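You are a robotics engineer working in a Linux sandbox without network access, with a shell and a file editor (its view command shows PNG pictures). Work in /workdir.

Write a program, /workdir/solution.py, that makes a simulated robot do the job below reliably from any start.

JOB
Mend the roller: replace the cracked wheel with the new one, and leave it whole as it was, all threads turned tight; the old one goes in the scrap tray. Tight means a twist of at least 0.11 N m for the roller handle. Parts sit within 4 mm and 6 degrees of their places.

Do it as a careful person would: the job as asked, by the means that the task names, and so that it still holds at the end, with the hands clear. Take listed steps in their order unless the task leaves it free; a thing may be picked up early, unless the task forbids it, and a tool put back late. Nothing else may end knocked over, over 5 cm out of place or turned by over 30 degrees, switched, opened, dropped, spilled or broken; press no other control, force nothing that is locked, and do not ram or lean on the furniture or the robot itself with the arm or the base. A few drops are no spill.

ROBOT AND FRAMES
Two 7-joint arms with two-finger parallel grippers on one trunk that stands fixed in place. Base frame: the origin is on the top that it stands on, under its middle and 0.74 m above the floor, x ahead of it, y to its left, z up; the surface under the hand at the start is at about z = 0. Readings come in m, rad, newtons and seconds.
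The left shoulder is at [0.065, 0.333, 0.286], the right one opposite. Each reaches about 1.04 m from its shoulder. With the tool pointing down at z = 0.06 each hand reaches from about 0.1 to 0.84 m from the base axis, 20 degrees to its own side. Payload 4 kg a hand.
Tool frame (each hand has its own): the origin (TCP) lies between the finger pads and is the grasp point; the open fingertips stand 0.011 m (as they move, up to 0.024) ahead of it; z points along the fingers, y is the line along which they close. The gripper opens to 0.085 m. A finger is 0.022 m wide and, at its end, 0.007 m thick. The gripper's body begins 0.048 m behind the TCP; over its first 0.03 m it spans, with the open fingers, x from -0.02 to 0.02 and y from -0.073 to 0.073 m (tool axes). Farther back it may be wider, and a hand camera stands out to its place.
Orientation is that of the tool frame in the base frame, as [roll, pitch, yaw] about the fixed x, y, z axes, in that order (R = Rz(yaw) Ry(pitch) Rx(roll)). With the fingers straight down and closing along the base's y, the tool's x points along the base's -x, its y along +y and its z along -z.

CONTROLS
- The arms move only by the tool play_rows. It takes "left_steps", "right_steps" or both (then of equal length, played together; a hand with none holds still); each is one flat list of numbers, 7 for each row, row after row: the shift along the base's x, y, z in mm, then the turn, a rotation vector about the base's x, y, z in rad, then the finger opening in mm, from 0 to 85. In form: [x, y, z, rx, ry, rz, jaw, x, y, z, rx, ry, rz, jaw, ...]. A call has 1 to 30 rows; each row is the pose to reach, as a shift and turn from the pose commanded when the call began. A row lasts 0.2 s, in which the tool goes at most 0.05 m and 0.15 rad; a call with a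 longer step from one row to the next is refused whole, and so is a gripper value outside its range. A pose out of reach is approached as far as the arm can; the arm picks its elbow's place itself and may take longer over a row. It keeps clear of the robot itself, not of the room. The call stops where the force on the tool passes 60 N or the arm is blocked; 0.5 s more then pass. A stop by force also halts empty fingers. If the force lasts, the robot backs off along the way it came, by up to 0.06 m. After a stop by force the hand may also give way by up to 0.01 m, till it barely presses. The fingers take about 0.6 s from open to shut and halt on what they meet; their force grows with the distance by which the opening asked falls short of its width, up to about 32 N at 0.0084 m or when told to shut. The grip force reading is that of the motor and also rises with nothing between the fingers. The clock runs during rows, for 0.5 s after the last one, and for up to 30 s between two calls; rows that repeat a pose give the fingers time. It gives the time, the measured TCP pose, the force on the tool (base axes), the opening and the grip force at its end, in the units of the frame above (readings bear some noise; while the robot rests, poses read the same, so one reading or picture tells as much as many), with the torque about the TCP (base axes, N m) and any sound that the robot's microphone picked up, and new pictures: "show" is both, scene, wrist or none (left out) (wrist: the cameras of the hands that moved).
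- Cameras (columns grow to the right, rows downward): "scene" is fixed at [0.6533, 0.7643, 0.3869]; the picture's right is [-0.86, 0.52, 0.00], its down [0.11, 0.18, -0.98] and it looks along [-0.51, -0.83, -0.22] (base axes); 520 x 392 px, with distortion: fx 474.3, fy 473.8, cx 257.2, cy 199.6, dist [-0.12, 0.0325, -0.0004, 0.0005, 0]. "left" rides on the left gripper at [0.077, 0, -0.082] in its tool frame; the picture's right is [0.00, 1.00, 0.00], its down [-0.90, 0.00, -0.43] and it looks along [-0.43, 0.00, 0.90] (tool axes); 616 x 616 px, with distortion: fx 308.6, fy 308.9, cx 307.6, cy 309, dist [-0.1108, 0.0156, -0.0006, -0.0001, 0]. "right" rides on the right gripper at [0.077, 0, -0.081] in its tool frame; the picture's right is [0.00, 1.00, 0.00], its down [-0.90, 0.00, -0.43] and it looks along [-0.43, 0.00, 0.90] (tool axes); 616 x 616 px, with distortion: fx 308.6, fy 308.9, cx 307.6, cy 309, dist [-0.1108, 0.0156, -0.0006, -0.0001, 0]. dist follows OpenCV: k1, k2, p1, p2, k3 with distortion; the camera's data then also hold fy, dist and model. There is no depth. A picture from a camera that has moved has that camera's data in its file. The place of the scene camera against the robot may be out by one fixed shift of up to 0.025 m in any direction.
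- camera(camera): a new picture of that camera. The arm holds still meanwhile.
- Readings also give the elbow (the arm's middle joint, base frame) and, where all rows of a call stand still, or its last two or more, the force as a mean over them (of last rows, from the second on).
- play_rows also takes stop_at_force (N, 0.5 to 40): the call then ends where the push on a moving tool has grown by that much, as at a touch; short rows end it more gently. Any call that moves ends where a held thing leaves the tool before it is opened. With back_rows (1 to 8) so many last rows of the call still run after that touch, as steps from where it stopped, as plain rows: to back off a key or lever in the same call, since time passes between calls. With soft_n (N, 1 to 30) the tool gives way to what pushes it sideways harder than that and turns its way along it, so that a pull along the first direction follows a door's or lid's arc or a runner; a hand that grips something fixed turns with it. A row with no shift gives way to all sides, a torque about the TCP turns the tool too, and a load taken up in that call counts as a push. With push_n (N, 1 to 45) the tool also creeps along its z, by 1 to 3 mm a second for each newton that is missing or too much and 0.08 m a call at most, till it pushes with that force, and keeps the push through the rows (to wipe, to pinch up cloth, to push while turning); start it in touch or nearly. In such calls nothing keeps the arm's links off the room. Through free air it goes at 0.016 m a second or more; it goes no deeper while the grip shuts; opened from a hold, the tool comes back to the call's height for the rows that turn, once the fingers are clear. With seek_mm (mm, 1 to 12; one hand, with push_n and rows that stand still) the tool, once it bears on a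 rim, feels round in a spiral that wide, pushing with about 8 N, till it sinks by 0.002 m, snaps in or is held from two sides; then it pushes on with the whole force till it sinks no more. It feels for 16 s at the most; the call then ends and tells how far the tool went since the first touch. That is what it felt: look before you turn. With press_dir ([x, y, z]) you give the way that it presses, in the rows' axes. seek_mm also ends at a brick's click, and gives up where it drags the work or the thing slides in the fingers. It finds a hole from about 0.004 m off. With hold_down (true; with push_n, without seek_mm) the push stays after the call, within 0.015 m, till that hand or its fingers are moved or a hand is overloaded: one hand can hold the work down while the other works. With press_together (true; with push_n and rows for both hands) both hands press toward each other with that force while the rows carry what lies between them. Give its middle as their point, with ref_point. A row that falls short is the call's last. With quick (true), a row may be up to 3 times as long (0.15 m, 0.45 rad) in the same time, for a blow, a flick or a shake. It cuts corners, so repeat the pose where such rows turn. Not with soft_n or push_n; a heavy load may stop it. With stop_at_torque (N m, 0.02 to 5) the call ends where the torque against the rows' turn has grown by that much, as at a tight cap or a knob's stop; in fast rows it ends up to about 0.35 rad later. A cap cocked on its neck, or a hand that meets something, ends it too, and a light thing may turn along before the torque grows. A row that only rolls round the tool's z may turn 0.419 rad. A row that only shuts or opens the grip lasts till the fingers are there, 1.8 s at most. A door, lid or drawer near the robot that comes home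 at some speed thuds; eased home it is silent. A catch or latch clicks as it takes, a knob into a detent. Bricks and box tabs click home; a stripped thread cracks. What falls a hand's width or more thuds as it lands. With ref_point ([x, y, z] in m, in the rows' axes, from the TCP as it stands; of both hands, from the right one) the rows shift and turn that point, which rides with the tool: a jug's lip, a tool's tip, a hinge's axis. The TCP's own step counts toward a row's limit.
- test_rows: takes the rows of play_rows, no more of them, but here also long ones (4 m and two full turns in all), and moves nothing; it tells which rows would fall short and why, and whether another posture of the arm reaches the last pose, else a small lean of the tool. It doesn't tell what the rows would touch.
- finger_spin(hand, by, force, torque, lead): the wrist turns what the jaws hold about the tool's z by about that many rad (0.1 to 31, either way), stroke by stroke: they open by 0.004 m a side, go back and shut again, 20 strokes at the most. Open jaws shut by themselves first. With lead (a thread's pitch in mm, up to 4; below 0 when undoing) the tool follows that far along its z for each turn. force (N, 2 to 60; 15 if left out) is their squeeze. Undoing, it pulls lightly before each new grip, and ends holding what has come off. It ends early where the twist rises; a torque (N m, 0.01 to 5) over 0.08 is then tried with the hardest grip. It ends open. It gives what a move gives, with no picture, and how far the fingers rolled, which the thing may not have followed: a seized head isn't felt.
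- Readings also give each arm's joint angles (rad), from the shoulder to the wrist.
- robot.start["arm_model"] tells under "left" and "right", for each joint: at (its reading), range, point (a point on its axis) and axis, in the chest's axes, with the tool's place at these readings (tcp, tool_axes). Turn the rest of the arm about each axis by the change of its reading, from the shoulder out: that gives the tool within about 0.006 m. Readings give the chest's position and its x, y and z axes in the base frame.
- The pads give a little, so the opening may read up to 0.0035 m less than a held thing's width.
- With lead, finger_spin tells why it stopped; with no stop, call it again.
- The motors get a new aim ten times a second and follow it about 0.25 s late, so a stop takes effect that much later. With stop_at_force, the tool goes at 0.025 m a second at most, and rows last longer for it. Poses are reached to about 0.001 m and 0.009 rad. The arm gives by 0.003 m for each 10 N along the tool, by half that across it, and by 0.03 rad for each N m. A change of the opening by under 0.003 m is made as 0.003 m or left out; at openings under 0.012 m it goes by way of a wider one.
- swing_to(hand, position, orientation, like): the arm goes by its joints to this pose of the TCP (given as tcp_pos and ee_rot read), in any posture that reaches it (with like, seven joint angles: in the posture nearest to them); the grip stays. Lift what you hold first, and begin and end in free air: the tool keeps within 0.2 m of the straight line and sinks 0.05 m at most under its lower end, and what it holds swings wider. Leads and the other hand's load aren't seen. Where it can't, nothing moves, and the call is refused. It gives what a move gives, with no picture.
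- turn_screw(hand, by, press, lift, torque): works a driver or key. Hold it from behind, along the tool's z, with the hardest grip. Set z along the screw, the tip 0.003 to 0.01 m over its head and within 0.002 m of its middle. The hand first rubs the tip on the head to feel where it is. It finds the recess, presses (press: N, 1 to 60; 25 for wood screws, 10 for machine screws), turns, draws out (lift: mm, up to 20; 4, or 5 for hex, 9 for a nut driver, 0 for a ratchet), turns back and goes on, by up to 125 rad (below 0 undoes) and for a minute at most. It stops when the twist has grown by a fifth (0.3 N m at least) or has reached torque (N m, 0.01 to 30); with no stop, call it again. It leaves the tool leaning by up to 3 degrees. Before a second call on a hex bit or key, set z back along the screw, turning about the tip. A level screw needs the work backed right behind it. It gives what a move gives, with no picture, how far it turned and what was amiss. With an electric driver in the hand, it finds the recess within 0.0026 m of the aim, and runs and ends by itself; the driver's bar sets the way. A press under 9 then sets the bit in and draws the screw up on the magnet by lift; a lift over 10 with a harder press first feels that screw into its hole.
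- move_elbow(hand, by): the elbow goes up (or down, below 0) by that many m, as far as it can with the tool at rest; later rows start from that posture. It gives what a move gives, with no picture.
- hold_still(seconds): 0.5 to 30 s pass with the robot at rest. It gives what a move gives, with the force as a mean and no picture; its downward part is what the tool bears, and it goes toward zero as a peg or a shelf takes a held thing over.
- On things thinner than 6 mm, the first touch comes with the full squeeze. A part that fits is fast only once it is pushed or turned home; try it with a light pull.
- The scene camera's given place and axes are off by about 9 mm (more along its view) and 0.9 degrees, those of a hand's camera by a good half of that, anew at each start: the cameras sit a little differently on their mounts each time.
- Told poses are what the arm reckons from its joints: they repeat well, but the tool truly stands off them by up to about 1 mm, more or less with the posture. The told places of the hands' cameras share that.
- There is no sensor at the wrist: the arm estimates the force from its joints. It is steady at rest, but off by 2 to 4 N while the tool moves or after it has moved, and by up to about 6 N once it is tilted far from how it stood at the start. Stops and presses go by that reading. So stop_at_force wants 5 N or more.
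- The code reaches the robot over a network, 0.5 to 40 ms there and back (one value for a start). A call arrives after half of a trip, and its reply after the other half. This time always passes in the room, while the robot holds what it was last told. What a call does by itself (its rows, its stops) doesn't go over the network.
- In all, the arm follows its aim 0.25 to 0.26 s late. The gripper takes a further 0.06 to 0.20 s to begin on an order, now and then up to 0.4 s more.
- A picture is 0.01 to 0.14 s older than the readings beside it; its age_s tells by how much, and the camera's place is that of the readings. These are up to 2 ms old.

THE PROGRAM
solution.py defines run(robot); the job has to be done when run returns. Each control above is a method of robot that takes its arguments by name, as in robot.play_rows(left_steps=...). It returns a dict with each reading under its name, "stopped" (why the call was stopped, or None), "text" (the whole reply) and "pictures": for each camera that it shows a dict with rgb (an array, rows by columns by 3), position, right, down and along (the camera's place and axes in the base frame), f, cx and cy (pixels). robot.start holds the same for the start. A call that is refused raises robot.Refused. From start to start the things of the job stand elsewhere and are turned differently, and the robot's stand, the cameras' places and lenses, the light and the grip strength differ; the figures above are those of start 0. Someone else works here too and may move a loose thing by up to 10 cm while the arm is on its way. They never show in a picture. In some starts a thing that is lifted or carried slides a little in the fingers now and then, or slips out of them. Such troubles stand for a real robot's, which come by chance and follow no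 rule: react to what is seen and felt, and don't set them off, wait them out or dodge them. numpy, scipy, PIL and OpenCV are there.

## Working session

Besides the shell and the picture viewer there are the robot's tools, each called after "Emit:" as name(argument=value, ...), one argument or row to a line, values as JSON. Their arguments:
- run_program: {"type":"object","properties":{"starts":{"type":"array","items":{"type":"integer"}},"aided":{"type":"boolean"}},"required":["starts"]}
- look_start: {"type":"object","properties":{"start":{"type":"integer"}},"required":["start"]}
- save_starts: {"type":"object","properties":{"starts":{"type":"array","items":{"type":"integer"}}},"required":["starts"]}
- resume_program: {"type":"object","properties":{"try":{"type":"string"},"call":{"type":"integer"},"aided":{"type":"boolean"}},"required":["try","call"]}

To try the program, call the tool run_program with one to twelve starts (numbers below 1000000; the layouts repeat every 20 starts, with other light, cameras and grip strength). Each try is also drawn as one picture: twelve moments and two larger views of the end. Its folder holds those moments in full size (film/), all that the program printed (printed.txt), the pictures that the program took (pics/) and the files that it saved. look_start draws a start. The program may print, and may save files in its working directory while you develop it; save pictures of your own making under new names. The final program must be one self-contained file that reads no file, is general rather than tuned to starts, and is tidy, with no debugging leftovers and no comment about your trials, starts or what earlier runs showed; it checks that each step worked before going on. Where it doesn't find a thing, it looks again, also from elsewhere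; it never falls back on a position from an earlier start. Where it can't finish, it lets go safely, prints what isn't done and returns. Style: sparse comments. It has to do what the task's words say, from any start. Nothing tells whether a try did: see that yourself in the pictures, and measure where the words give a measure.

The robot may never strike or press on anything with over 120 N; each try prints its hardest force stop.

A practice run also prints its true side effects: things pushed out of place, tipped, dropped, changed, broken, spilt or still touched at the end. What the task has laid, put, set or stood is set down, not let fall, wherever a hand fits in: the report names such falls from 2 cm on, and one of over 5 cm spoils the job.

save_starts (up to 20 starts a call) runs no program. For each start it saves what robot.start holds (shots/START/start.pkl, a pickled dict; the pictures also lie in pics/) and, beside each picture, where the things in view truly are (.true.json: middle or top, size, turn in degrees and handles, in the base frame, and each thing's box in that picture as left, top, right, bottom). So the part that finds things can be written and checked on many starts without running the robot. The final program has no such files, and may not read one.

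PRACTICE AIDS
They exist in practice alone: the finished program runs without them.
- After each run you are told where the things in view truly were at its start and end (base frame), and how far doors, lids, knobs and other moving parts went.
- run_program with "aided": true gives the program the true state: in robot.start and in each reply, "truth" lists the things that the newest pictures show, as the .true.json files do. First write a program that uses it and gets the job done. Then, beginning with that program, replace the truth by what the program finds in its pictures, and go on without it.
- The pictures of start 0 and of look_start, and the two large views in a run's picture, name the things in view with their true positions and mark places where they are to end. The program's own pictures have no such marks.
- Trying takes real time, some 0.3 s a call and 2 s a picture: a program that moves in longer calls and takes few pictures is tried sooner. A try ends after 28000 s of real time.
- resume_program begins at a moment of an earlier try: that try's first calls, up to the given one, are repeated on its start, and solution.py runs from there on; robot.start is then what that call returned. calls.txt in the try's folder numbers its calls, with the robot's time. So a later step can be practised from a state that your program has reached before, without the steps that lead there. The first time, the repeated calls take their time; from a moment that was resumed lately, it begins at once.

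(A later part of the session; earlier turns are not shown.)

```bash
cd /workdir; ls -l --time-style=full-iso runs/*/film.png | tail -4 | cut -c30-; for d in $(ls -d runs/* | tail -4); do echo == $d; cat $d/printed.txt | sed 's/go //; s/ gf=[^ ]*//' | grep -v '^    \[\] None'; done
```

```text
434 1970-01-01 00:00:00.000000000 +0000 runs/006_start0/film.png
390 1970-01-01 00:00:00.000000000 +0000 runs/006_start15/film.png
369 1970-01-01 00:00:00.000000000 +0000 runs/006_start17/film.png
776 1970-01-01 00:00:00.000000000 +0000 runs/006_start6/film.png
== runs/006_start0
r t=2.9 p=[ 360.5 -359.2  439.4] a=[2.00e-01 1.00e-01 1.27e+02] o=85.1 f=[2.3, -1.1, 1.0] t=[0.22, 0.43, -0.01] q=[ 0.23 -0.03  0.32  1.46  0.01  1.71  2.31] el=[ 0.05 -0.34  0.71]
l t=7.2 p=[199.9  51.9 399.8] a=[ -0.1  -0.  -32. ] o=85.1 f=[0.5, 0.2, -0.5] t=[-0.01, 0.24, 0.07] q=[ 1.09 -0.01 -0.    1.57 -0.    1.58 -0.54] el=[0.06 0.34 0.71]
elbow l t=8.1 p=[199.8  51.9 399.8] a=[ -0.2  -0.  -32.2] o=85.1 f=[0.5, 0.3, -0.5] t=[-0.03, 0.24, 0.08] q=[ 1.09 -0.01 -0.    1.57 -0.    1.58 -0.54] el=[0.06 0.34 0.71]
l t=9.2 p=[199.8  52.1 420.6] a=[ -0.   19.9 -32. ] o=85.1 f=[2.1, -0.1, -1.5] t=[-0.11, 0.17, -0.03] q=[ 1.22 -0.21 -0.09  1.73  0.22  1.36 -0.77] el=[0.04 0.41 0.7 ]
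l t=11.7 p=[200.1  51.7 299.4] a=[   0.4    0.3 -102.1] o=85.1 f=[-0.2, 0.7, -1.5] t=[-0.09, 0.08, 0.22] q=[ 1.28  0.02  0.18  1.87 -0.    1.25  0.68] el=[0.07 0.32 0.71]
l t=14.2 p=[200.5  52.3 320.6] a=[ -0.2  30.2 -32.2] o=85.1 f=[0.6, 0.8, -1.7] t=[-0.28, -0.11, -0.06] q=[ 0.77 -0.29 -0.53  2.14  0.27  0.86 -0.88] el=[-0.02  0.42  0.69]
l t=16.8 p=[199.6  51.9 299.1] a=[ 0.1 -0.4 38. ] o=85.1 f=[1.2, 0.9, -0.8] t=[-0.15, 0.26, 0.19] q=[ 0.53  0.05 -0.59  1.84  0.02  1.25 -1.79] el=[0.08 0.33 0.71]
l t=19.1 p=[200.2  51.7 290.4] a=[  0.    0.1 -32.5] o=85.1 f=[0.8, 0.7, -0.8] t=[-0.1, 0.08, -0.09] q=[ 0.48  0.07 -0.65  1.86  0.04  1.23 -0.58] el=[0.08 0.32 0.71]
l t=20.0 p=[199.7  51.8 250.5] a=[  0.1  -0.  -32. ] o=45.1 f=[-0.4, -0.3, -0.9] t=[-0.03, 0.1, 0.29] q=[ 0.51  0.12 -0.65  1.96  0.08  1.09 -0.64] el=[0.1  0.31 0.7 ]
l t=21.6 p=[199.8  52.2 250.7] a=[ -0.1   0.1 -32. ] o=25.9 f=[0.0, 1.3, -0.2] t=[-0.18, 0.28, 0.24] q=[ 0.5   0.11 -0.65  1.96  0.08  1.09 -0.63] el=[0.1  0.32 0.7 ]
ANGLE 3
l t=22.6 p=[199.7  52.  250.7] a=[ -0.    0.1 -29.4] o=25.9 f=[0.5, 1.2, 0.0] t=[-0.25, 0.12, -0.09] q=[ 0.51  0.11 -0.65  1.96  0.08  1.09 -0.68] el=[0.1  0.31 0.7 ]
ANGLE 6
l t=23.8 p=[200.   51.8 250.7] a=[  0.   -0.  -25.9] o=25.9 f=[0.9, 2.0, 0.5] t=[-0.35, 0.21, -0.11] q=[ 0.52  0.12 -0.64  1.96  0.08  1.09 -0.74] el=[0.1  0.31 0.7 ]
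   T [('roll', [0.2, 0.052, 0.229], -174.0, 0), ('doug', [0.2, 0.052, 0.107], -178.0, 0)]
ANGLE 10
l t=24.9 p=[199.6  51.9 250.7] a=[ -0.   -0.  -22.3] o=25.9 f=[1.2, -1.0, -0.5] t=[-0.06, 0.1, 0.11] q=[ 0.52  0.11 -0.63  1.96  0.08  1.09 -0.8 ] el=[0.1  0.31 0.7 ]
   T [('roll', [0.2, 0.052, 0.229], -170.0, 0), ('doug', [0.2, 0.052, 0.107], -178.0, 0)]
ANGLE 20
l t=26.2 p=[199.9  51.6 250.7] a=[ -0.   -0.1 -11.9] o=25.9 f=[1.1, -0.3, 0.1] t=[-0.06, 0.04, 0.11] q=[ 0.54  0.12 -0.61  1.96  0.07  1.09 -0.98] el=[0.1  0.31 0.7 ]
ANGLE 30
l t=27.5 p=[199.8  51.6 250.8] a=[ 0.  -0.  -2.2] o=25.9 f=[1.8, -0.7, 0.0] t=[-0.02, 0.37, 0.15] q=[ 0.56  0.11 -0.6   1.96  0.07  1.09 -1.14] el=[0.1  0.31 0.7 ]
   T [('roll', [0.2, 0.052, 0.229], -150.0, 0), ('doug', [0.2, 0.052, 0.107], -178.0, 0)]
ANGLE 20
l t=28.9 p=[199.7  51.6 250.7] a=[ -0.   -0.  -11.8] o=25.9 f=[-0.5, 1.5, -1.7] t=[-0.2, 0.03, 0.16] q=[ 0.54  0.11 -0.61  1.96  0.07  1.09 -0.98] el=[0.1  0.31 0.7 ]
ANGLE 15
l t=30.0 p=[199.7  51.7 250.7] a=[ -0.   -0.  -17.1] o=25.9 f=[-0.7, 1.2, -1.8] t=[-0.11, -0.02, 0.11] q=[ 0.54  0.11 -0.62  1.96  0.07  1.09 -0.89] el=[0.1  0.31 0.7 ]
ANGLE 10
l t=31.1 p=[199.8  51.8 250.7] a=[ -0.   -0.  -22.2] o=25.9 f=[-0.1, 1.3, -0.9] t=[-0.24, 0.11, 0.24] q=[ 0.53  0.12 -0.63  1.96  0.08  1.09 -0.8 ] el=[0.1  0.31 0.7 ]
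   T [('roll', [0.2, 0.052, 0.229], -170.0, 0), ('doug', [0.2, 0.052, 0.107], 178.0, 0)]
ANGLE 6
l t=32.2 p=[199.8  51.8 250.7] a=[ -0.   -0.  -25.9] o=25.9 f=[-0.6, 1.1, -0.9] t=[-0.16, -0.12, 0.3] q=[ 0.52  0.12 -0.63  1.96  0.08  1.09 -0.74] el=[0.1  0.31 0.7 ]
   T [('roll', [0.2, 0.052, 0.229], -174.0, 0), ('doug', [0.2, 0.052, 0.107], 178.0, 0)]
ANGLE 3
l t=33.3 p=[199.8  51.9 250.7] a=[  0.1  -0.  -29.4] o=25.9 f=[0.7, 0.0, -1.3] t=[-0.06, 0.11, 0.28] q=[ 0.52  0.12 -0.64  1.96  0.08  1.09 -0.68] el=[0.1  0.31 0.7 ]
ANGLE 0
l t=34.4 p=[199.8  51.9 250.7] a=[  0.1  -0.  -32.1] o=25.9 f=[0.5, -0.5, -2.3] t=[0.03, 0.11, 0.32] q=[ 0.51  0.12 -0.64  1.96  0.08  1.09 -0.63] el=[0.1  0.31 0.7 ]
   T [('roll', [0.2, 0.052, 0.229], 180.0, 0), ('doug', [0.2, 0.052, 0.107], 178.0, 0)]
ANGLE -3
l t=35.5 p=[199.9  51.9 250.7] a=[ -0.   -0.  -34.6] o=25.9 f=[0.2, 0.6, -1.3] t=[-0.08, 0.12, 0.52] q=[ 0.51  0.12 -0.65  1.96  0.08  1.09 -0.59] el=[0.1  0.31 0.7 ]
ANGLE -6
l t=36.6 p=[200.   51.9 250.6] a=[  0.   -0.  -38.1] o=25.5 f=[0.3, -1.7, -0.8] t=[0.12, 0.12, 0.53] q=[ 0.5   0.12 -0.65  1.96  0.08  1.09 -0.53] el=[0.1  0.31 0.7 ]
   T [('roll', [0.2, 0.052, 0.229], 178.0, 0), ('doug', [0.2, 0.052, 0.107], 178.0, 0)]
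l t=39.4 p=[200.1  51.9 250.9] a=[-0.2 -0.1 27.2] o=25.5 f=[0.0, -0.5, 1.9] t=[-0.04, 0.29, 0.04] q=[ 0.61  0.1  -0.53  1.96  0.06  1.09 -1.64] el=[0.1  0.31 0.7 ]
l t=40.5 p=[200.   52.8 249.5] a=[-0.2 -0.1 27.3] o=45.5 f=[0.5, 0.7, 0.0] t=[-0.01, 0.15, 0.03] q=[ 0.61  0.1  -0.53  1.97  0.06  1.08 -1.64] el=[0.1  0.31 0.71]
l t=42.6 p=[199.9  51.9 249.5] a=[  0.5  -0.2 -32.5] o=45.5 f=[-1.6, 0.1, -1.9] t=[-0.06, -0.01, 0.08] q=[ 0.53  0.12 -0.64  1.96  0.09  1.1  -0.63] el=[0.1  0.31 0.7 ]
spin 0.15 l t=56.4 p=[200.2  52.1 249. ] a=[  0.5   0.1 -52.2] o=39.2 f=[0.3, 1.1, -0.5] t=[-0.27, 0.12, 0.15] q=[ 0.51  0.12 -0.66  1.96  0.09  1.09 -0.3 ] el=[0.1  0.31 0.7 ]
    ['fingers rolled: 0.733', 'strokes: 2', 'stopped: the twist at the wrist rose to the torque asked for'] the twist at the wrist rose to the torque asked for
   T [('roll', [0.2, 0.052, 0.229], -178.0, 0), ('doug', [0.2, 0.052, 0.107], -178.0, 0)]
l t=57.6 p=[199.7  52.4 250. ] a=[  0.    0.2 -32. ] o=45.1 f=[0.7, 0.4, -1.4] t=[0.04, 0.21, 0.09] q=[ 0.54  0.11 -0.62  1.96  0.08  1.09 -0.63] el=[0.1  0.31 0.7 ]
spin 0.25 l t=69.3 p=[199.6  52.2 250.3] a=[ -0.1   0.1 -42.4] o=38.5 f=[-0.4, 0.4, -0.7] t=[0.05, -0.02, 0.19] q=[ 0.52  0.11 -0.63  1.96  0.07  1.09 -0.44] el=[0.1  0.31 0.7 ]
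    ['fingers rolled: 0.052', 'strokes: 2', 'stopped: the twist at the wrist rose to the torque asked for'] the twist at the wrist rose to the torque asked for
   T [('roll', [0.2, 0.052, 0.229], -180.0, 0), ('doug', [0.2, 0.052, 0.107], -180.0, 0)]
l t=70.2 p=[199.6  52.2 250.2] a=[ -0.1   0.1 -32.3] o=45.5 f=[1.1, 1.0, -0.4] t=[-0.12, 0.19, 0.06] q=[ 0.54  0.11 -0.61  1.96  0.07  1.09 -0.62] el=[0.1  0.31 0.7 ]
spin 0.35 l t=82.1 p=[199.8  52.4 250.2] a=[  0.    0.2 -47.1] o=38.5 f=[-1.3, 0.4, -2.0] t=[-0.12, -0.09, 0.24] q=[ 0.52  0.11 -0.64  1.96  0.08  1.09 -0.36] el=[0.1  0.32 0.7 ]
    ['fingers rolled: 0.14', 'strokes: 2', 'stopped: the twist at the wrist rose to the torque asked for'] the twist at the wrist rose to the torque asked for
   T [('roll', [0.2, 0.052, 0.229], -180.0, 0), ('doug', [0.2, 0.052, 0.107], -180.0, 0)]
l t=83.1 p=[199.7  52.4 250. ] a=[ -0.1   0.2 -31.9] o=45.5 f=[-0.8, 1.3, -0.3] t=[-0.16, 0.13, 0.21] q=[ 0.54  0.11 -0.61  1.96  0.07  1.09 -0.62] el=[0.1  0.31 0.7 ]
spin 0.5 l t=95.0 p=[199.7  52.1 250.2] a=[  0.    0.1 -52.4] o=39.2 f=[-0.3, 1.6, -0.6] t=[-0.22, 0.06, 0.05] q=[ 0.52  0.11 -0.64  1.96  0.08  1.09 -0.27] el=[0.1  0.31 0.7 ]
    ['fingers rolled: 0.209', 'strokes: 2', 'stopped: the twist at the wrist rose to the torque asked for'] the twist at the wrist rose to the torque asked for
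   T [('roll', [0.2, 0.052, 0.229], -179.0, 0), ('doug', [0.2, 0.052, 0.107], -179.0, 0)]
l t=96.2 p=[199.7  52.2 250. ] a=[ -0.1   0.1 -31.9] o=45.1 f=[0.3, 0.5, -1.2] t=[-0.18, 0.01, 0.17] q=[ 0.55  0.11 -0.6   1.96  0.07  1.09 -0.62] el=[0.1  0.31 0.7 ]
spin 0.8 l t=106.5 p=[200.8  51.5 249.3] a=[ 1.000e-01 -0.000e+00 -2.038e+02] o=38.9 f=[0.2, 1.2, -1.8] t=[-0.13, 0.18, 0.36] q=[ 0.29  0.16 -0.9   1.96  0.14  1.09  2.3 ] el=[0.12 0.32 0.7 ]
    ['fingers rolled: 3.002', 'strokes: 2'] None
   T [('roll', [0.2, 0.052, 0.229], 178.0, 0), ('doug', [0.2, 0.052, 0.107], 178.0, 0)]
l t=111.9 p=[200.1  51.6 250.2] a=[ -0.1  -0.3 -32.2] o=44.8 f=[0.0, -0.4, 0.0] t=[-0.04, 0.15, 0.04] q=[ 0.61  0.11 -0.53  1.96  0.06  1.09 -0.6 ] el=[0.1  0.31 0.7 ]
l t=112.8 p=[199.7  53.3 310.7] a=[ -0.1  -0.1 -32.3] o=44.8 f=[0.8, 1.3, -2.2] t=[-0.24, 0.27, 0.21] q=[ 0.59  0.04 -0.52  1.82  0.02  1.29 -0.55] el=[0.07 0.33 0.71]
== runs/006_start15
l t=1.7 p=[259.8 600.2 439.6] a=[0.000e+00 1.000e-01 1.846e+02] o=85.3 f=[0.7, -1.3, 1.1] t=[0.08, 0.1, 0.13] q=[-0.83  0.06  0.12  1.38 -0.    1.71 -2.28] el=[0.07 0.35 0.71]
SHORT None [0.198 0.3   0.4   0.    0.    0.68 ] ['right hand out of reach, approached as far as the arm can: row 5 (row 5: joint 6 at its end (1 is at the shoulder); short by 0.01 m and 0.052 rad)']
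r t=8.2 p=[223.4 245.1 398.3] a=[ 0.5 -0.  20.5] o=85.3 f=[-0.3, -2.9, 1.2] t=[0.58, 0.02, -0.23] q=[ 1.28  0.86 -0.09  0.23  0.07  2.05 -0.95] el=[ 0.16 -0.03  0.56]
elbow r t=9.1 p=[223.4 245.2 397.9] a=[ 0.5 -0.1 20.5] o=85.3 f=[-0.3, -3.1, 0.4] t=[0.51, 0.02, -0.2] q=[ 1.28  0.86 -0.09  0.23  0.07  2.05 -0.95] el=[ 0.16 -0.03  0.56]
r t=10.4 p=[198.  299.9 419.3] a=[-0.5 20.  39.4] o=85.3 f=[0.2, -0.8, 0.4] t=[0.02, -0.07, 0.09] q=[ 1.49  0.7   0.07  0.55  0.2   1.65 -0.72] el=[ 0.09 -0.06  0.61]
SHORT None [ 0.198  0.3    0.3    0.     0.    -0.541] ['right hand out of reach, approached as far as the arm can: row 1 (row 1: the arm would meet the other arm; short by 0.007 m and 0.087 rad)']
r t=11.1 p=[197.9 299.9 416.1] a=[-0.  19.7 36.6] o=85.3 f=[0.4, 0.4, 1.9] t=[-0.09, 0.07, 0.14] q=[ 1.5   0.7   0.08  0.54  0.2   1.66 -0.76] el=[ 0.09 -0.06  0.61]
r t=12.4 p=[197.  300.2 320. ] a=[-0.3 29.9 39.1] o=85.3 f=[0.2, -0.5, 0.6] t=[-0.03, 0.2, 0.04] q=[ 1.58  0.56  0.08  1.18  0.39  1.08 -0.97] el=[ 0.06 -0.11  0.64]
r t=14.9 p=[198.7 300.1 299.4] a=[-0.000e+00 -1.000e-01  1.089e+02] o=85.3 f=[0.5, -1.0, 0.0] t=[0.21, 0.14, -0.17] q=[ 1.3   0.96 -0.29  0.38  0.25  1.82  0.49] el=[ 0.16 -0.    0.53]
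r t=17.3 p=[198.3 299.3 289.9] a=[-0.1 -0.  39. ] o=85.3 f=[1.1, -1.1, 0.7] t=[0.18, 0.22, 0.02] q=[ 1.32  0.93 -0.14  0.45  0.12  1.77 -0.7 ] el=[ 0.15 -0.    0.54]
r t=18.6 p=[197.8 300.3 250. ] a=[-0.1 -0.1 38.9] o=45.2 f=[0.3, 0.2, 0.8] t=[0.02, 0.09, 0.04] q=[ 1.31  0.92 -0.15  0.61  0.12  1.62 -0.72] el=[ 0.15 -0.01  0.54]
r t=19.5 p=[198.  300.5 310.6] a=[ 0.3  0.3 38.8] o=45.2 f=[0.3, -0.7, 1.1] t=[0.09, 0.2, -0.1] q=[ 1.33  0.95 -0.14  0.33  0.12  1.85 -0.7 ] el=[0.15 0.   0.53]
r t=22.2 p=[317.9 267.6 159.8] a=[  0.   -0.4 -14.7] o=69.9 f=[1.2, -1.2, 1.6] t=[0.16, 0.21, -0.12] q=[ 1.15  0.95 -0.03  0.81  0.02  1.38 -1.43] el=[ 0.21 -0.02  0.53]
r t=23.4 p=[317.9 267.6  69.8] a=[ -0.2   0.1 -15.2] o=69.9 f=[1.1, -2.7, 0.9] t=[0.3, 0.23, -0.09] q=[ 1.15  1.04 -0.02  0.93  0.02  1.18 -1.44] el=[ 0.21 -0.    0.5 ]
r t=24.3 p=[318.1 267.9  23.6] a=[ -0.1   0.1 -14.7] o=69.9 f=[1.4, -1.2, 2.5] t=[0.19, 0.35, 0.07] q=[ 1.16  1.09 -0.02  0.96  0.02  1.09 -1.43] el=[0.22 0.01 0.48]
== runs/006_start17
r t=2.0 p=[ 359.9 -360.   439.9] a=[ 0.000e+00 -1.000e-01  1.261e+02] o=85.1 f=[-0.8, 0.2, -0.8] t=[-0.18, -0.08, 0.0] q=[ 0.84 -0.07  0.87  1.48  0.06  1.71  2.24] el=[ 0.05 -0.35  0.71]
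l t=6.3 p=[197.5 -49.8 399.7] a=[ -0.    0.2 -35.2] o=85.1 f=[1.8, 0.4, 0.6] t=[-0.12, 0.26, 0.1] q=[ 1.14  0.22 -0.1   1.32  0.02  1.61 -0.63] el=[0.1  0.25 0.7 ]
elbow l t=7.1 p=[197.6 -49.6 400.1] a=[ -0.1   0.2 -35.4] o=85.1 f=[1.9, 0.4, 0.6] t=[-0.13, 0.3, 0.07] q=[ 1.14  0.22 -0.1   1.32  0.02  1.61 -0.62] el=[0.1  0.25 0.7 ]
l t=8.2 p=[198.1 -50.6 420. ] a=[ -0.1  19.6 -35.1] o=85.1 f=[0.1, -0.1, -1.9] t=[-0.15, -0.05, 0.03] q=[ 1.25  0.03 -0.16  1.52  0.25  1.35 -0.82] el=[0.07 0.32 0.71]
l t=10.8 p=[198.  -50.2 299.5] a=[ 1.000e-01  1.000e-01 -1.056e+02] o=85.1 f=[-0.2, -0.5, 0.6] t=[0.0, -0.17, 0.04] q=[ 1.12  0.25 -0.12  1.6   0.03  1.29  0.59] el=[0.11 0.24 0.69]
l t=13.6 p=[197.5 -50.4 320.1] a=[ -0.1  30.  -35.3] o=85.1 f=[0.1, -0.4, -0.6] t=[0.06, 0.05, 0.08] q=[ 1.28  0.   -0.24  1.95  0.52  0.91 -1.18] el=[0.07 0.33 0.71]
l t=16.1 p=[198.8 -49.6 299.8] a=[-0.2  0.1 34.6] o=85.1 f=[-0.1, -0.8, 0.5] t=[0.09, -0.08, 0.02] q=[ 1.18  0.24 -0.05  1.6   0.01  1.3  -1.84] el=[0.1  0.24 0.69]
l t=18.5 p=[198.  -50.1 290.4] a=[  0.2  -0.1 -35.3] o=85.1 f=[-0.7, -0.3, 1.0] t=[0.0, -0.14, 0.07] q=[ 1.03  0.26 -0.25  1.61  0.07  1.28 -0.67] el=[0.12 0.24 0.69]
l t=19.4 p=[197.9 -49.1 250.2] a=[  0.2   0.1 -35.3] o=45.1 f=[-0.3, -0.1, 0.9] t=[-0.07, -0.1, 0.07] q=[ 1.03  0.3  -0.25  1.71  0.08  1.15 -0.69] el=[0.13 0.23 0.69]
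l t=20.7 p=[197.5 -50.3 309.5] a=[ -0.4   0.1 -35.3] o=45.1 f=[-1.1, -0.7, 0.4] t=[0.13, -0.13, 0.13] q=[ 1.02  0.25 -0.26  1.57  0.06  1.32 -0.67] el=[0.12 0.25 0.69]
l t=25.5 p=[ 81.4 -82.8 160.2] a=[ 1.000e-01 -1.000e-01 -1.643e+02] o=70.4 f=[0.7, 0.1, 0.3] t=[-0.06, 0.12, 0.07] q=[ 1.08  0.5  -0.62  1.83  0.36  0.92  1.  ] el=[0.16 0.16 0.66]
l t=26.8 p=[ 80.6 -82.8  70. ] a=[ 1.000e-01 -0.000e+00 -1.643e+02] o=70.4 f=[-0.6, -0.7, 0.0] t=[0.12, -0.14, 0.0] q=[ 1.16  0.66 -0.52  1.93  0.5   0.68  0.88] el=[0.17 0.1  0.62]
l t=27.7 p=[ 81.2 -84.2  24.2] a=[ 1.000e-01 -0.000e+00 -1.643e+02] o=70.4 f=[-0.1, -0.2, 0.9] t=[0.0, 0.01, 0.04] q=[ 1.22  0.74 -0.44  1.96  0.57  0.56  0.82] el=[0.16 0.07 0.6 ]
== runs/006_start6
l t=2.7 p=[359.9 359.  440.1] a=[ 1.000e-01  1.000e-01 -1.269e+02] o=85.3 f=[0.3, 0.3, 0.4] t=[-0.07, -0.01, 0.0] q=[ 0.12 -0.03  0.21  1.46  0.    1.71  2.31] el=[0.05 0.34 0.71]
r t=7.4 p=[500.5 -52.2 400.5] a=[ 0.1 -0.1 15.9] o=85.3 f=[0.7, -0.2, -0.3] t=[0.0, 0.02, -0.06] q=[ 0.33  0.58 -0.55  0.83  0.29  1.79 -0.46] el=[ 0.28 -0.26  0.64]
elbow r t=8.7 p=[499.7 -52.  400.2] a=[ 0.1 -0.1 16.2] o=85.3 f=[0.2, -1.3, 0.2] t=[0.22, -0.02, -0.04] q=[ 0.41  0.55 -0.33  0.84  0.17  1.77 -0.38] el=[ 0.26 -0.25  0.64]
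r t=9.8 p=[500.2 -52.6 420.1] a=[ 0.  20.1 16.2] o=85.3 f=[2.0, 0.2, -1.0] t=[-0.08, 0.21, -0.19] q=[ 0.39  0.27 -0.34  1.25  0.24  1.31 -0.44] el=[ 0.17 -0.29  0.69]
r t=12.3 p=[500.7 -51.3 299.1] a=[ -0.3  -0.1 -53.7] o=85.3 f=[-0.4, -1.0, -1.4] t=[0.14, -0.05, 0.04] q=[ 0.51  0.53 -0.1   1.17  0.05  1.45 -1.54] el=[ 0.25 -0.23  0.65]
r t=14.8 p=[499.4 -52.1 321.2] a=[ 0.1 30.1 16.3] o=85.3 f=[-0.3, -1.7, -1.3] t=[-0.07, -0.18, -0.17] q=[ 0.44  0.2  -0.28  1.73  0.38  0.76 -0.64] el=[ 0.14 -0.3   0.7 ]
r t=17.4 p=[500.  -52.1 300.2] a=[-0.   0.1 86. ] o=85.3 f=[0.8, 1.0, 0.2] t=[-0.14, 0.21, -0.07] q=[ 0.2   0.61 -0.69  1.17  0.37  1.48  0.67] el=[ 0.29 -0.29  0.63]
r t=19.7 p=[499.5 -52.2 289.3] a=[ 0.3 -0.1 16.4] o=85.3 f=[2.3, 0.2, -1.1] t=[-0.03, 0.37, -0.03] q=[ 0.35  0.56 -0.39  1.2   0.2   1.42 -0.42] el=[ 0.27 -0.26  0.65]
r t=21.0 p=[500.4 -51.5 249.8] a=[-0.4  0.2 16.4] o=45.1 f=[-0.3, 0.1, -0.6] t=[-0.01, -0.05, -0.1] q=[ 0.35  0.58 -0.37  1.29  0.22  1.31 -0.44] el=[ 0.28 -0.26  0.64]
r t=21.9 p=[499.6 -52.3 311. ] a=[ 0.3 -0.1 15.9] o=45.1 f=[0.0, -1.4, -0.1] t=[0.16, 0.01, -0.08] q=[ 0.35  0.55 -0.38  1.14  0.19  1.48 -0.42] el=[ 0.27 -0.26  0.65]
r t=24.2 p=[732.3 -18.1 159.3] a=[-0.1  9.8  8.7] o=70.5 f=[0.2, 0.7, 0.0] t=[-0.14, -0.03, -0.11] q=[ 0.4   1.12 -0.26  0.49  0.3   1.39 -0.38] el=[ 0.41 -0.19  0.47]
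r t=25.5 p=[732.2 -18.1  69.4] a=[-0.1 10.   8.2] o=69.9 f=[0.4, -0.8, -0.9] t=[0.06, -0.06, -0.04] q=[ 0.39  1.18 -0.24  0.66  0.3   1.17 -0.42] el=[ 0.42 -0.19  0.45]
r t=26.4 p=[732.  -17.4  24.4] a=[-0.1 10.   8.2] o=69.9 f=[0.1, 0.8, -0.3] t=[-0.29, -0.02, -0.12] q=[ 0.38  1.23 -0.26  0.69  0.34  1.09 -0.45] el=[ 0.43 -0.19  0.43]
```

```bash
cd /workdir && python3 - <<'EOF'
import cv2,glob,numpy as np
rows=[]
for s,c in ((15,'right'),(6,'right'),(17,'left')):
    fs=sorted(glob.glob(f'runs/006_start{s}/pics/*_{c}.png'))[1:]
    print(s,[f[-13:-10] for f in fs])
    fs=[fs[i] for i in (-9,-7,-5,-3,-1)]
    rows.append(np.hstack([cv2.resize(cv2.imread(f)[:560],(330,300),interpolation=cv2.INTER_AREA) for f in fs]))
cv2.imwrite('tmp/a.png',np.vstack(rows))
EOF
```

```text
15 ['004', '006', '007', '008', '009', '011', '012', '014', '016', '017']
6 ['002', '004', '005', '006', '008', '009', '010', '013', '014', '015']
17 ['/00', '/00', '/00', '/00', '/00', '/00', '/01', '/01', '/01', '/01']
```

View /workdir/tmp/a.png

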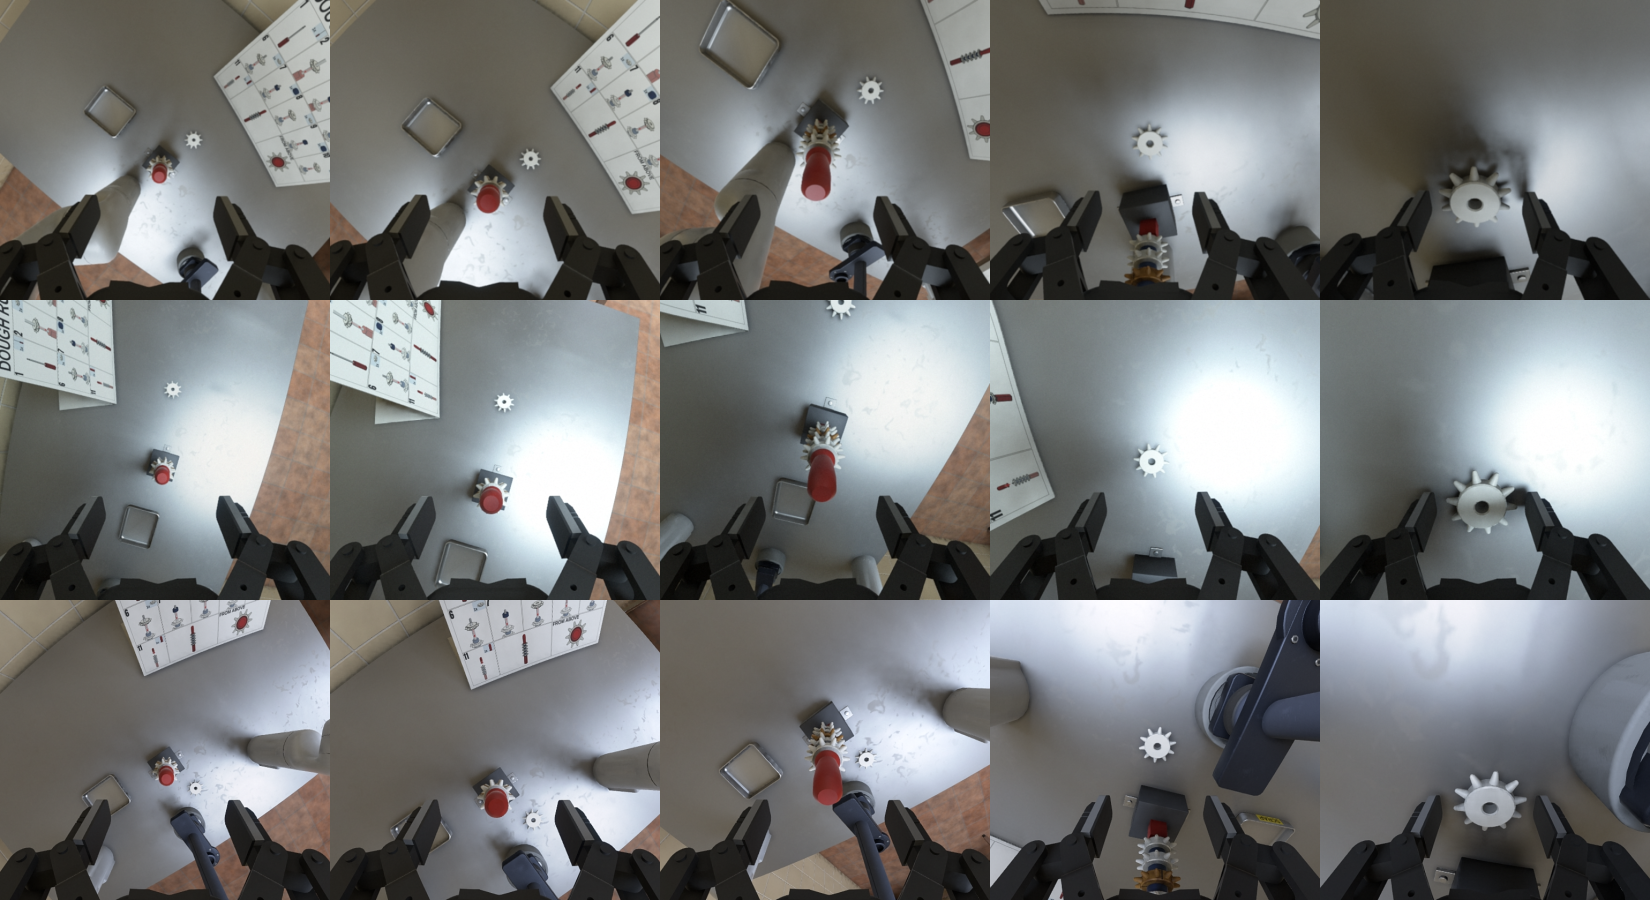

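```bash
cd /workdir && cat > dev/vis0.py <<'EOF'
import numpy as np, cv2, json, glob
from scipy.spatial.transform import Rotation as Rot
from scipy.ndimage import map_coordinates
from scipy.optimize import least_squares
def load(run, k, cam):
    f = glob.glob(f'runs/{run}*')[0] + f'/pics/{k:03d}_{cam}'
    d = json.load(open(f + '.json')); d['rgb'] = cv2.imread(f + '.png')[:, :, ::-1].copy(); return d
class V:
    def __init__(s, d):
        s.d = d; s.C = np.array(d['position']); s.R = Rot.from_matrix(np.column_stack([d['right'], d['down'], d['along']])).as_matrix()
        s.im = cv2.GaussianBlur(d['rgb'].astype(np.float32), (0, 0), 0.7)
    def pix(s, P, m):
        d = s.d; q = (P - s.C - s.R @ m[:3]) @ s.R @ Rot.from_rotvec(m[3:]).as_matrix()
        x, y = q[:, 0] / q[:, 2], q[:, 1] / q[:, 2]; r = x * x + y * y; k1, k2, p1, p2, k3 = d['dist']
        g = 1 + r * (k1 + r * (k2 + r * k3))
        return np.c_[d['f'] * (x * g + 2 * p1 * x * y + p2 * (r + 2 * x * x)) + d['cx'], d['fy'] * (y * g + p1 * (r + 2 * y * y) + 2 * p2 * x * y) + d['cy']]
def lathe(prof, n=48):
    a = np.arange(n) * 2 * np.pi / n
    return np.concatenate([np.c_[r * np.cos(a), r * np.sin(a), np.full(n, z)] for r, z in prof]) / 1000
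def outline(uvs, gap=3):
    hulls = [cv2.convexHull(u.astype(np.float32), returnPoints=False).ravel() for u in uvs]
    out = []
    for k, (u, h) in enumerate(zip(uvs, hulls)):
        a, b = u[h], u[np.roll(h, -1)]; L = np.linalg.norm(b - a, axis=1); c = np.r_[0, np.cumsum(L)]
        s = np.arange(gap / 2, c[-1], gap); e = np.searchsorted(c, s) - 1; t = (s - c[e]) / L[e]
        p = a[e] + (b - a)[e] * t[:, None]; n = ((b - a) / L[:, None])[e] @ [[0, -1], [1, 0]]
        keep = np.ones(len(p), bool)
        for j, (u2, h2) in enumerate(zip(uvs, hulls)):
            if j != k:
                poly = u2[h2].astype(np.float32)
                keep &= np.array([cv2.pointPolygonTest(poly, (float(x), float(y)), True) < -1.0 for x, y in p])
        out.append((h[e][keep], np.roll(h, -1)[e][keep], t[keep], n[keep]))
    return out
def edges(ch, p, n, reach, sign):
    s = np.arange(-reach - 1, reach + 1.01, 0.5)
    q = p[:, None] + n[:, None] * s[:, None]
    v = map_coordinates(ch, [q[..., 1], q[..., 0]], order=1, mode='nearest')
    g = (v[:, :-2] - v[:, 2:]); g = g * sign if sign else abs(g)
    i = np.argmax(g[:, 1:-1], 1) + 1; r = np.arange(len(p))
    a, b, c = g[r, i - 1], g[r, i], g[r, i + 1]
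    return s[i + 1] + 0.5 * np.clip(0.5 * (a - c) / np.minimum(a - 2 * b + c, -1e-6), -1, 1), b
EOF
cat > dev/shape.py <<'EOF'
import sys; sys.path.insert(0, 'dev')
from vis0 import *
sets = {
 's3': [('002', k, 'right', (0.198, -0.05, 0.194)) for k in (8, 10, 11, 12)] + [('003', 35, 'right', (0.33, -0.05, 0.0))],
 's0': [('006_start0', k, 'left', (0.2, 0.052, 0.194)) for k in []],
}
import os
def ids(run, cam): return [int(os.path.basename(f)[:3]) for f in sorted(glob.glob(f'runs/{run}/pics/*_{cam}.png'))]
sets['s0'] = [('006_start0', k, 'left', (0.2, 0.052, 0.194)) for k in ids('006_start0', 'left')[1:8]]
sets['s6'] = [('006_start6', k, 'right', (0.5, -0.052, 0.194)) for k in ids('006_start6', 'right')[1:8]]
sets['s17'] = [('006_start17', k, 'left', (0.198, -0.05, 0.194)) for k in ids('006_start17', 'left')[1:8]]
sets['s15'] = [('006_start15', k, 'right', (0.198, 0.3, 0.194)) for k in ids('006_start15', 'right')[1:8]]
def solids(h):
    return [lathe([(h[0], 0), (h[1], h[2]), (h[3], h[4])]), lathe([(h[3], h[4]), (h[5], 25), (h[6], h[7]), (h[8], h[9]), (h[10], 70)])]
h = np.array([13.5, 13.5, 3, 10.5, 10, 12.5, 15, 48, 14, 63, 9.])
x = np.r_[h, np.zeros(9 * len(sets))]
views = [(si, V(load(r, k, c)), np.array(p)) for si, S in enumerate(sets.values()) for r, k, c, p in S]
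def pts(x, si, v, p):
    y = x[11 + 9 * si:20 + 9 * si]
    return [v.pix(s + p + y[6:] / 1000, np.r_[y[:3] / 1000, y[3:6] / 100]) for s in solids(x[:11])]
for reach in (25, 15, 8, 5, 3, 3, 2, 2):
    obs = []
    for si, v, p in views:
        U = pts(x, si, v, p); O = outline(U); ch = v.im[..., 0] - v.im[..., 1]; o = []
        for u, (i, j, t, n) in zip(U, O):
            q = u[i] + (u[j] - u[i]) * t[:, None]
            d, g = edges(ch, q, n, reach, 1); ok = (g > 5) & (q > 3).all(1) & (q < 612).all(1)
            o.append((i[ok], j[ok], t[ok], n[ok], (q + n * d[:, None])[ok]))
        obs.append(o)
    def res(x, free=reach < 8):
        R = []
        for (si, v, p), o in zip(views, obs):
            for u, (i, j, t, n, e) in zip(pts(x, si, v, p), o):
                R.append(((u[i] + (u[j] - u[i]) * t[:, None] - e) * n).sum(1))
        y = x[11:].reshape(-1, 9)
        return np.concatenate(R + [(x[:11] - h) * (0.3 if free else 100), (y * [.3, .3, .3, 2, 2, 2, .3, .3, 3]).ravel()])
    r = least_squares(res, x, loss='soft_l1', f_scale=0.5, max_nfev=8); x = r.x
    print(reach, np.median(abs(r.fun)).round(3), x[:11].round(2))
for k, y in zip(sets, x[11:].reshape(-1, 9)): print(k, y.round(2))
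ims = []
for si, v, p in views[:12]:
    U = np.concatenate([u[i] + (u[j] - u[i]) * t[:, None] for u, (i, j, t, n) in zip(pts(x, si, v, p), outline(pts(x, si, v, p)))])
    c = np.clip(U.mean(0).astype(int) - 100, 0, 416); im = cv2.resize(v.d['rgb'][c[1]:c[1] + 200, c[0]:c[0] + 200, ::-1], None, fx=2, fy=2, interpolation=cv2.INTER_CUBIC)
    for u in (U - c + 0.5) * 2 - 0.5: cv2.circle(im, tuple(np.round(u).astype(int).tolist()), 0, (0, 255, 0), -1)
    ims.append(im)
cv2.imwrite('tmp/a.png', np.vstack([np.hstack(ims[i:i + 4]) for i in (0, 4, 8)]))
EOF
time python3 dev/shape.py
```

```text
25 0.931 [13.58 14.61  3.   10.5  10.   12.52 13.41 48.   12.44 62.96  8.59]
15 0.385 [13.56 14.83  3.   10.5  10.   12.44 13.16 48.   12.61 62.63  8.86]
8 0.374 [13.51 14.9   3.   10.5  10.   12.59 13.18 48.   12.53 63.03  8.85]
5 0.281 [14.11 14.99  2.27 11.24  8.68 12.55 13.18 46.33 12.3  63.78  8.3 ]
3 0.28 [14.31 14.98  2.11 11.32  9.11 12.55 13.19 45.72 12.3  63.63  7.97]
3 0.285 [14.4  14.97  2.37 11.42  8.4  12.53 13.2  45.31 12.3  63.56  7.86]
2 0.27 [14.44 14.94  2.77 11.3   8.24 12.54 13.2  45.56 12.3  63.59  7.81]
2 0.267 [14.52 14.91  3.06 11.27  8.06 12.55 13.22 45.34 12.3  63.5   7.74]
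s3 [ 0.43  1.95  7.28 -0.24  0.8  -0.53 -0.04  0.53 -0.02]
s0 [ 0.83  0.99 -1.64  0.19  0.82  1.26  0.16  0.5   1.04]
s6 [ 1.21 -0.69 -5.97 -0.12  1.45 -1.21  0.12 -0.77  0.05]
s17 [-1.02 -1.75 -1.28  0.05 -0.74 -0.4  -0.42 -0.89  1.2 ]
s15 [ 5.   -0.64 -2.96 -0.9   0.54 -1.34 -0.9   0.83 -0.2 ]
real	0m29.381s
user	0m32.506s
sys	0m0.280s
```

View /workdir/tmp/a.png

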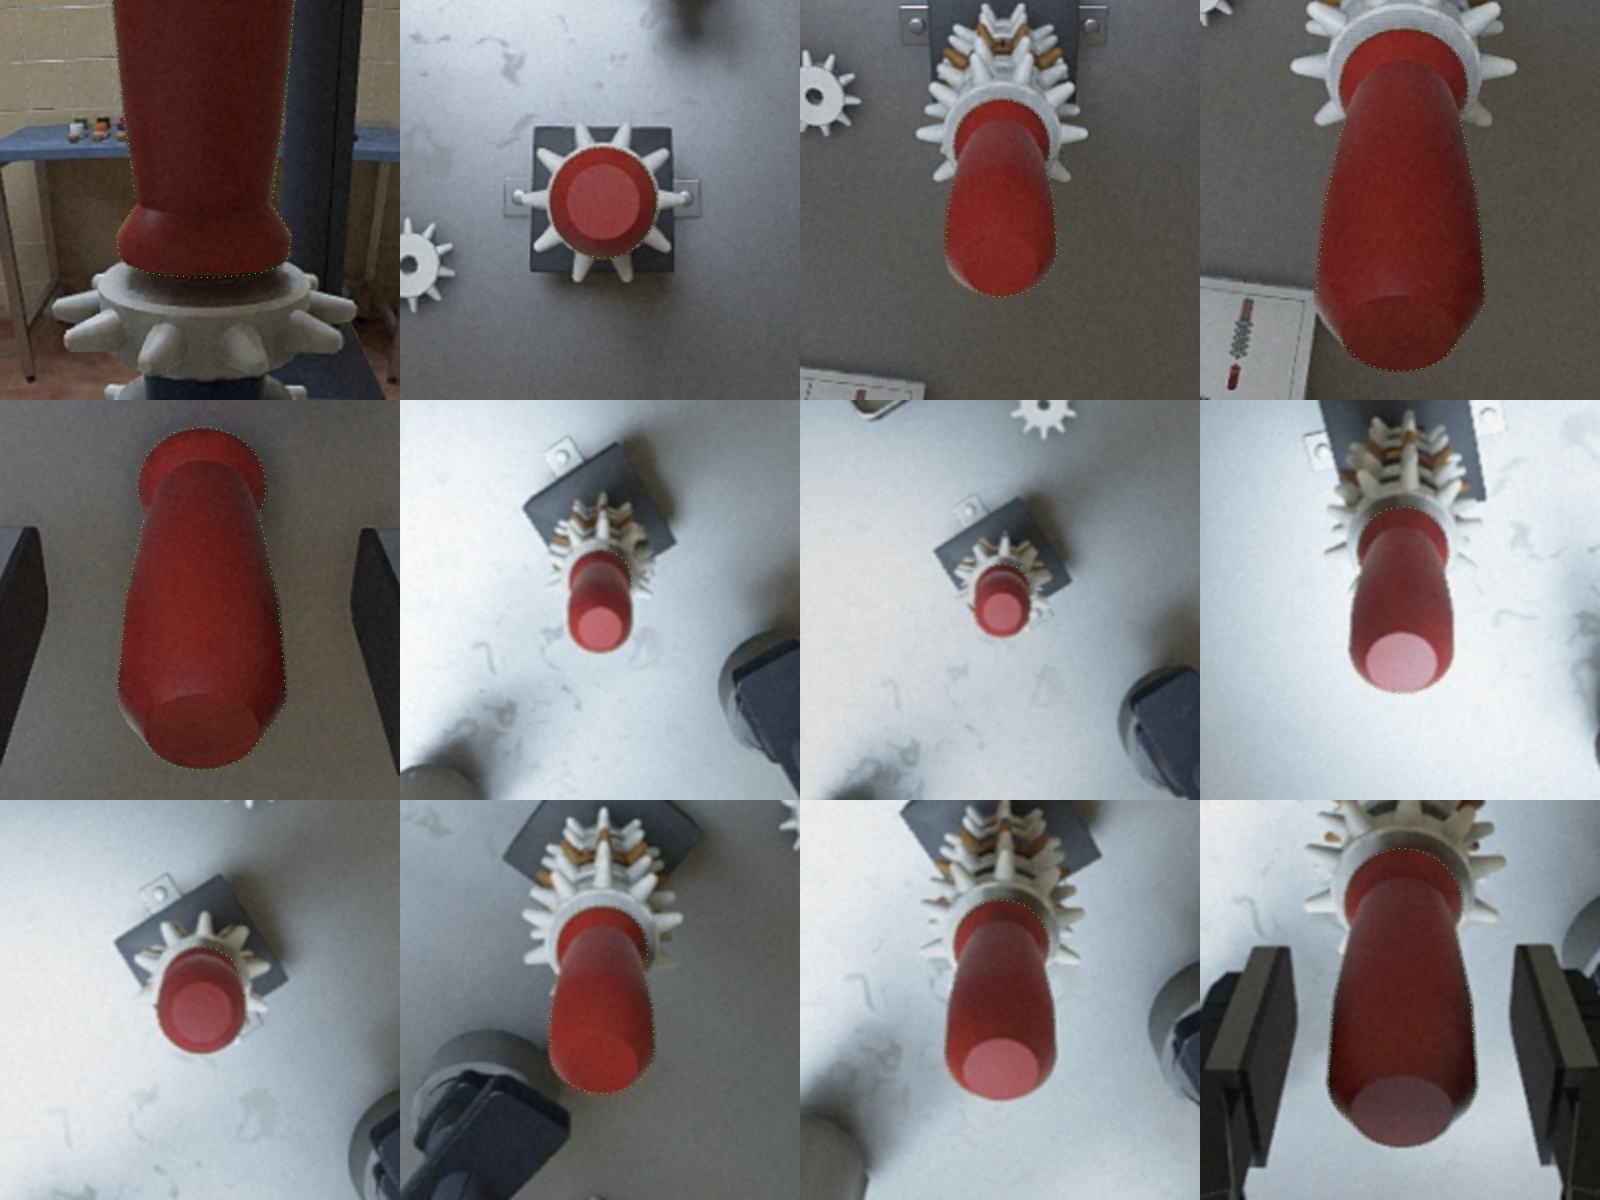

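```bash
cd /workdir && cat > dev/shape2.py <<'EOF'
import sys; sys.path.insert(0, 'dev')
from vis0 import *
import os
M = {'s3': [0.43, 1.95, 7.28, -0.24, 0.8, -0.53], 's6': [1.21, -0.69, -5.97, -0.12, 1.45, -1.21], 's17': [-1.02, -1.75, -1.28, 0.05, -0.74, -0.4], 's15': [5., -0.64, -2.96, -0.9, 0.54, -1.34]}
M = {k: np.r_[np.array(v[:3]) / 1000, np.array(v[3:]) / 100] for k, v in M.items()}
def ids(run, cam): return [int(os.path.basename(f)[:3]) for f in sorted(glob.glob(f'runs/{run}/pics/*_{cam}.png'))]
def wheel(h):
    S = [lathe([(h[0] - h[1], -6), (h[0], -6 + h[1]), (h[0], 6 - h[1]), (h[0] - h[1], 6)])]
    sp = lathe([(h[2], 18), (h[3], h[4] - 0.6), (h[3] * 0.55, h[4])], 16)[:, [2, 0, 1]]
    return S + [Rot.from_euler('z', k * 36, degrees=True).apply(sp) for k in range(10)], lathe([(h[5], 6)])
def spacer(h):
    return [lathe([(h[0] - h[1], -6), (h[0], -6 + h[1]), (h[0], 6 - h[1]), (h[0] - h[1], 6)])], lathe([(h[2], 6)])
def go(model, h, L, chan, sign, name):
    views = [(M[s], V(load(r, k, c)), np.array(p), yaw) for s, r, k, c, p, yaw in L]; nh = len(h)
    x = np.r_[h, np.zeros(4 * len(views))]
    def pts(x, i):
        m, v, p, yaw = views[i]; y = x[nh + 4 * i:nh + 4 * i + 4]; S, b = model(x[:nh]); R = Rot.from_euler('z', yaw + y[3], degrees=True)
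        return [v.pix(R.apply(s) + p + y[:3] / 1000, m) for s in S + [b]]
    def out(U): return outline(U[:-1], 2) + outline(U[-1:], 2)
    for reach in (5, 4, 3, 2, 2, 2):
        obs = []
        for i, (m, v, p, yaw) in enumerate(views):
            U = pts(x, i); ch = chan(v.im); o = []
            for u, (i, j, t, n) in zip(U, out(U)):
                q = u[i] + (u[j] - u[i]) * t[:, None]
                if len(q) == 0: o.append((i, j, t, n, q)); continue
                d, g = edges(ch, q, n, reach, sign); ok = (g > 3)
                o.append((i[ok], j[ok], t[ok], n[ok], (q + n * d[:, None])[ok]))
            obs.append(o)
        def res(x, free=reach < 4):
            R = []
            for k, o in enumerate(obs):
                for u, (i, j, t, n, e) in zip(pts(x, k), o): R.append(((u[i] + (u[j] - u[i]) * t[:, None] - e) * n).sum(1))
            return np.concatenate(R + [(x[:nh] - h) * (0.5 if free else 100), (x[nh:].reshape(-1, 4) * [.1, .1, 5, .1]).ravel()])
        r = least_squares(res, x, loss='cauchy', f_scale=0.5, max_nfev=6); x = r.x
    print(name, np.median(abs(r.fun)).round(3), x[:nh].round(2)); print(x[nh:].reshape(-1, 4).round(1))
    ims = []
    for k, (m, v, p, yaw) in enumerate(views):
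        U = pts(x, k); U = np.concatenate([u[i] + (u[j] - u[i]) * t[:, None] for u, (i, j, t, n) in zip(U, out(U))])
        c = np.clip(U.mean(0).astype(int) - 80, 0, 456); im = cv2.resize(v.d['rgb'][c[1]:c[1] + 160, c[0]:c[0] + 160, ::-1], None, fx=2.5, fy=2.5, interpolation=cv2.INTER_CUBIC)
        for u in (U - c + 0.5) * 2.5 - 0.5: cv2.circle(im, tuple(np.round(u).astype(int).tolist()), 0, (0, 0, 255), -1)
        ims.append(im)
    return ims
L = [('s3', '002', 6, 'right', (0.24, -0.167, 0.006), 152), ('s3', '004', 70, 'right', (0.301, 0.071, 0.006), -89), ('s3', '004', 67, 'right', (0.301, 0.071, 0.006), -89), ('s3', '004', 106, 'right', (0.34, -0.17, 0.006), -90)]
L += [('s6', '006_start6', k, 'right', (0.732, -0.018, 0.006), 19) for k in ids('006_start6', 'right')[-2:]]
L += [('s17', '006_start17', k, 'left', (0.081, -0.083, 0.006), 43) for k in ids('006_start17', 'left')[-1:]]
L += [('s15', '006_start15', k, 'right', (0.318, 0.268, 0.006), 131) for k in ids('006_start15', 'right')[-1:]]
a = go(wheel, np.array([19, 0.8, 3.8, 1.7, 28, 5.8]), L, lambda im: im.mean(2), 0, 'wheel')
L = [('s3', '004', k, 'right', (0.379, 0.049, 0.006), 0) for k in (94, 95)] + [('s3', '004', 73, 'right', (0.196, -0.05, 0.173), 0), ('s3', '004', 108, 'right', (0.198, -0.05, 0.15), 0)]
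a += go(spacer, np.array([12, 0.8, 5.5]), L, lambda im: im[..., 2] - im[..., 0], 1, 'spacer')
cv2.imwrite('tmp/a.png', np.vstack([np.hstack(a[i:i + 4]) for i in (0, 4, 8)]))
EOF
time python3 dev/shape2.py
```

```text
wheel 0.29 [19.88  0.85  4.07  1.66 29.14  5.46]
[[ -0.6   0.2  -9.3  -0.3]
 [  3.    1.3  -4.3  -0.1]
 [  0.9  -0.6  -0.   -0.1]
 [  3.8   1.9  -6.4  -0.2]
 [ -4.4  -2.3 -10.4   1.9]
 [ -2.5  -1.5  -3.8   1.6]
 [  4.1   0.7  -4.2   0.2]
 [ -2.8   2.1  -4.    0.2]]
spacer 0.207 [11.69  0.84  2.98]
[[-0.5  1.   0.  -0.5]
 [-0.6  1.3 -0.   1.8]
 [-0.2  0.4 -0.   0.6]
 [-0.3  0.4  0.  -1.4]]
real	0m17.320s
user	0m19.781s
sys	0m0.132s
```

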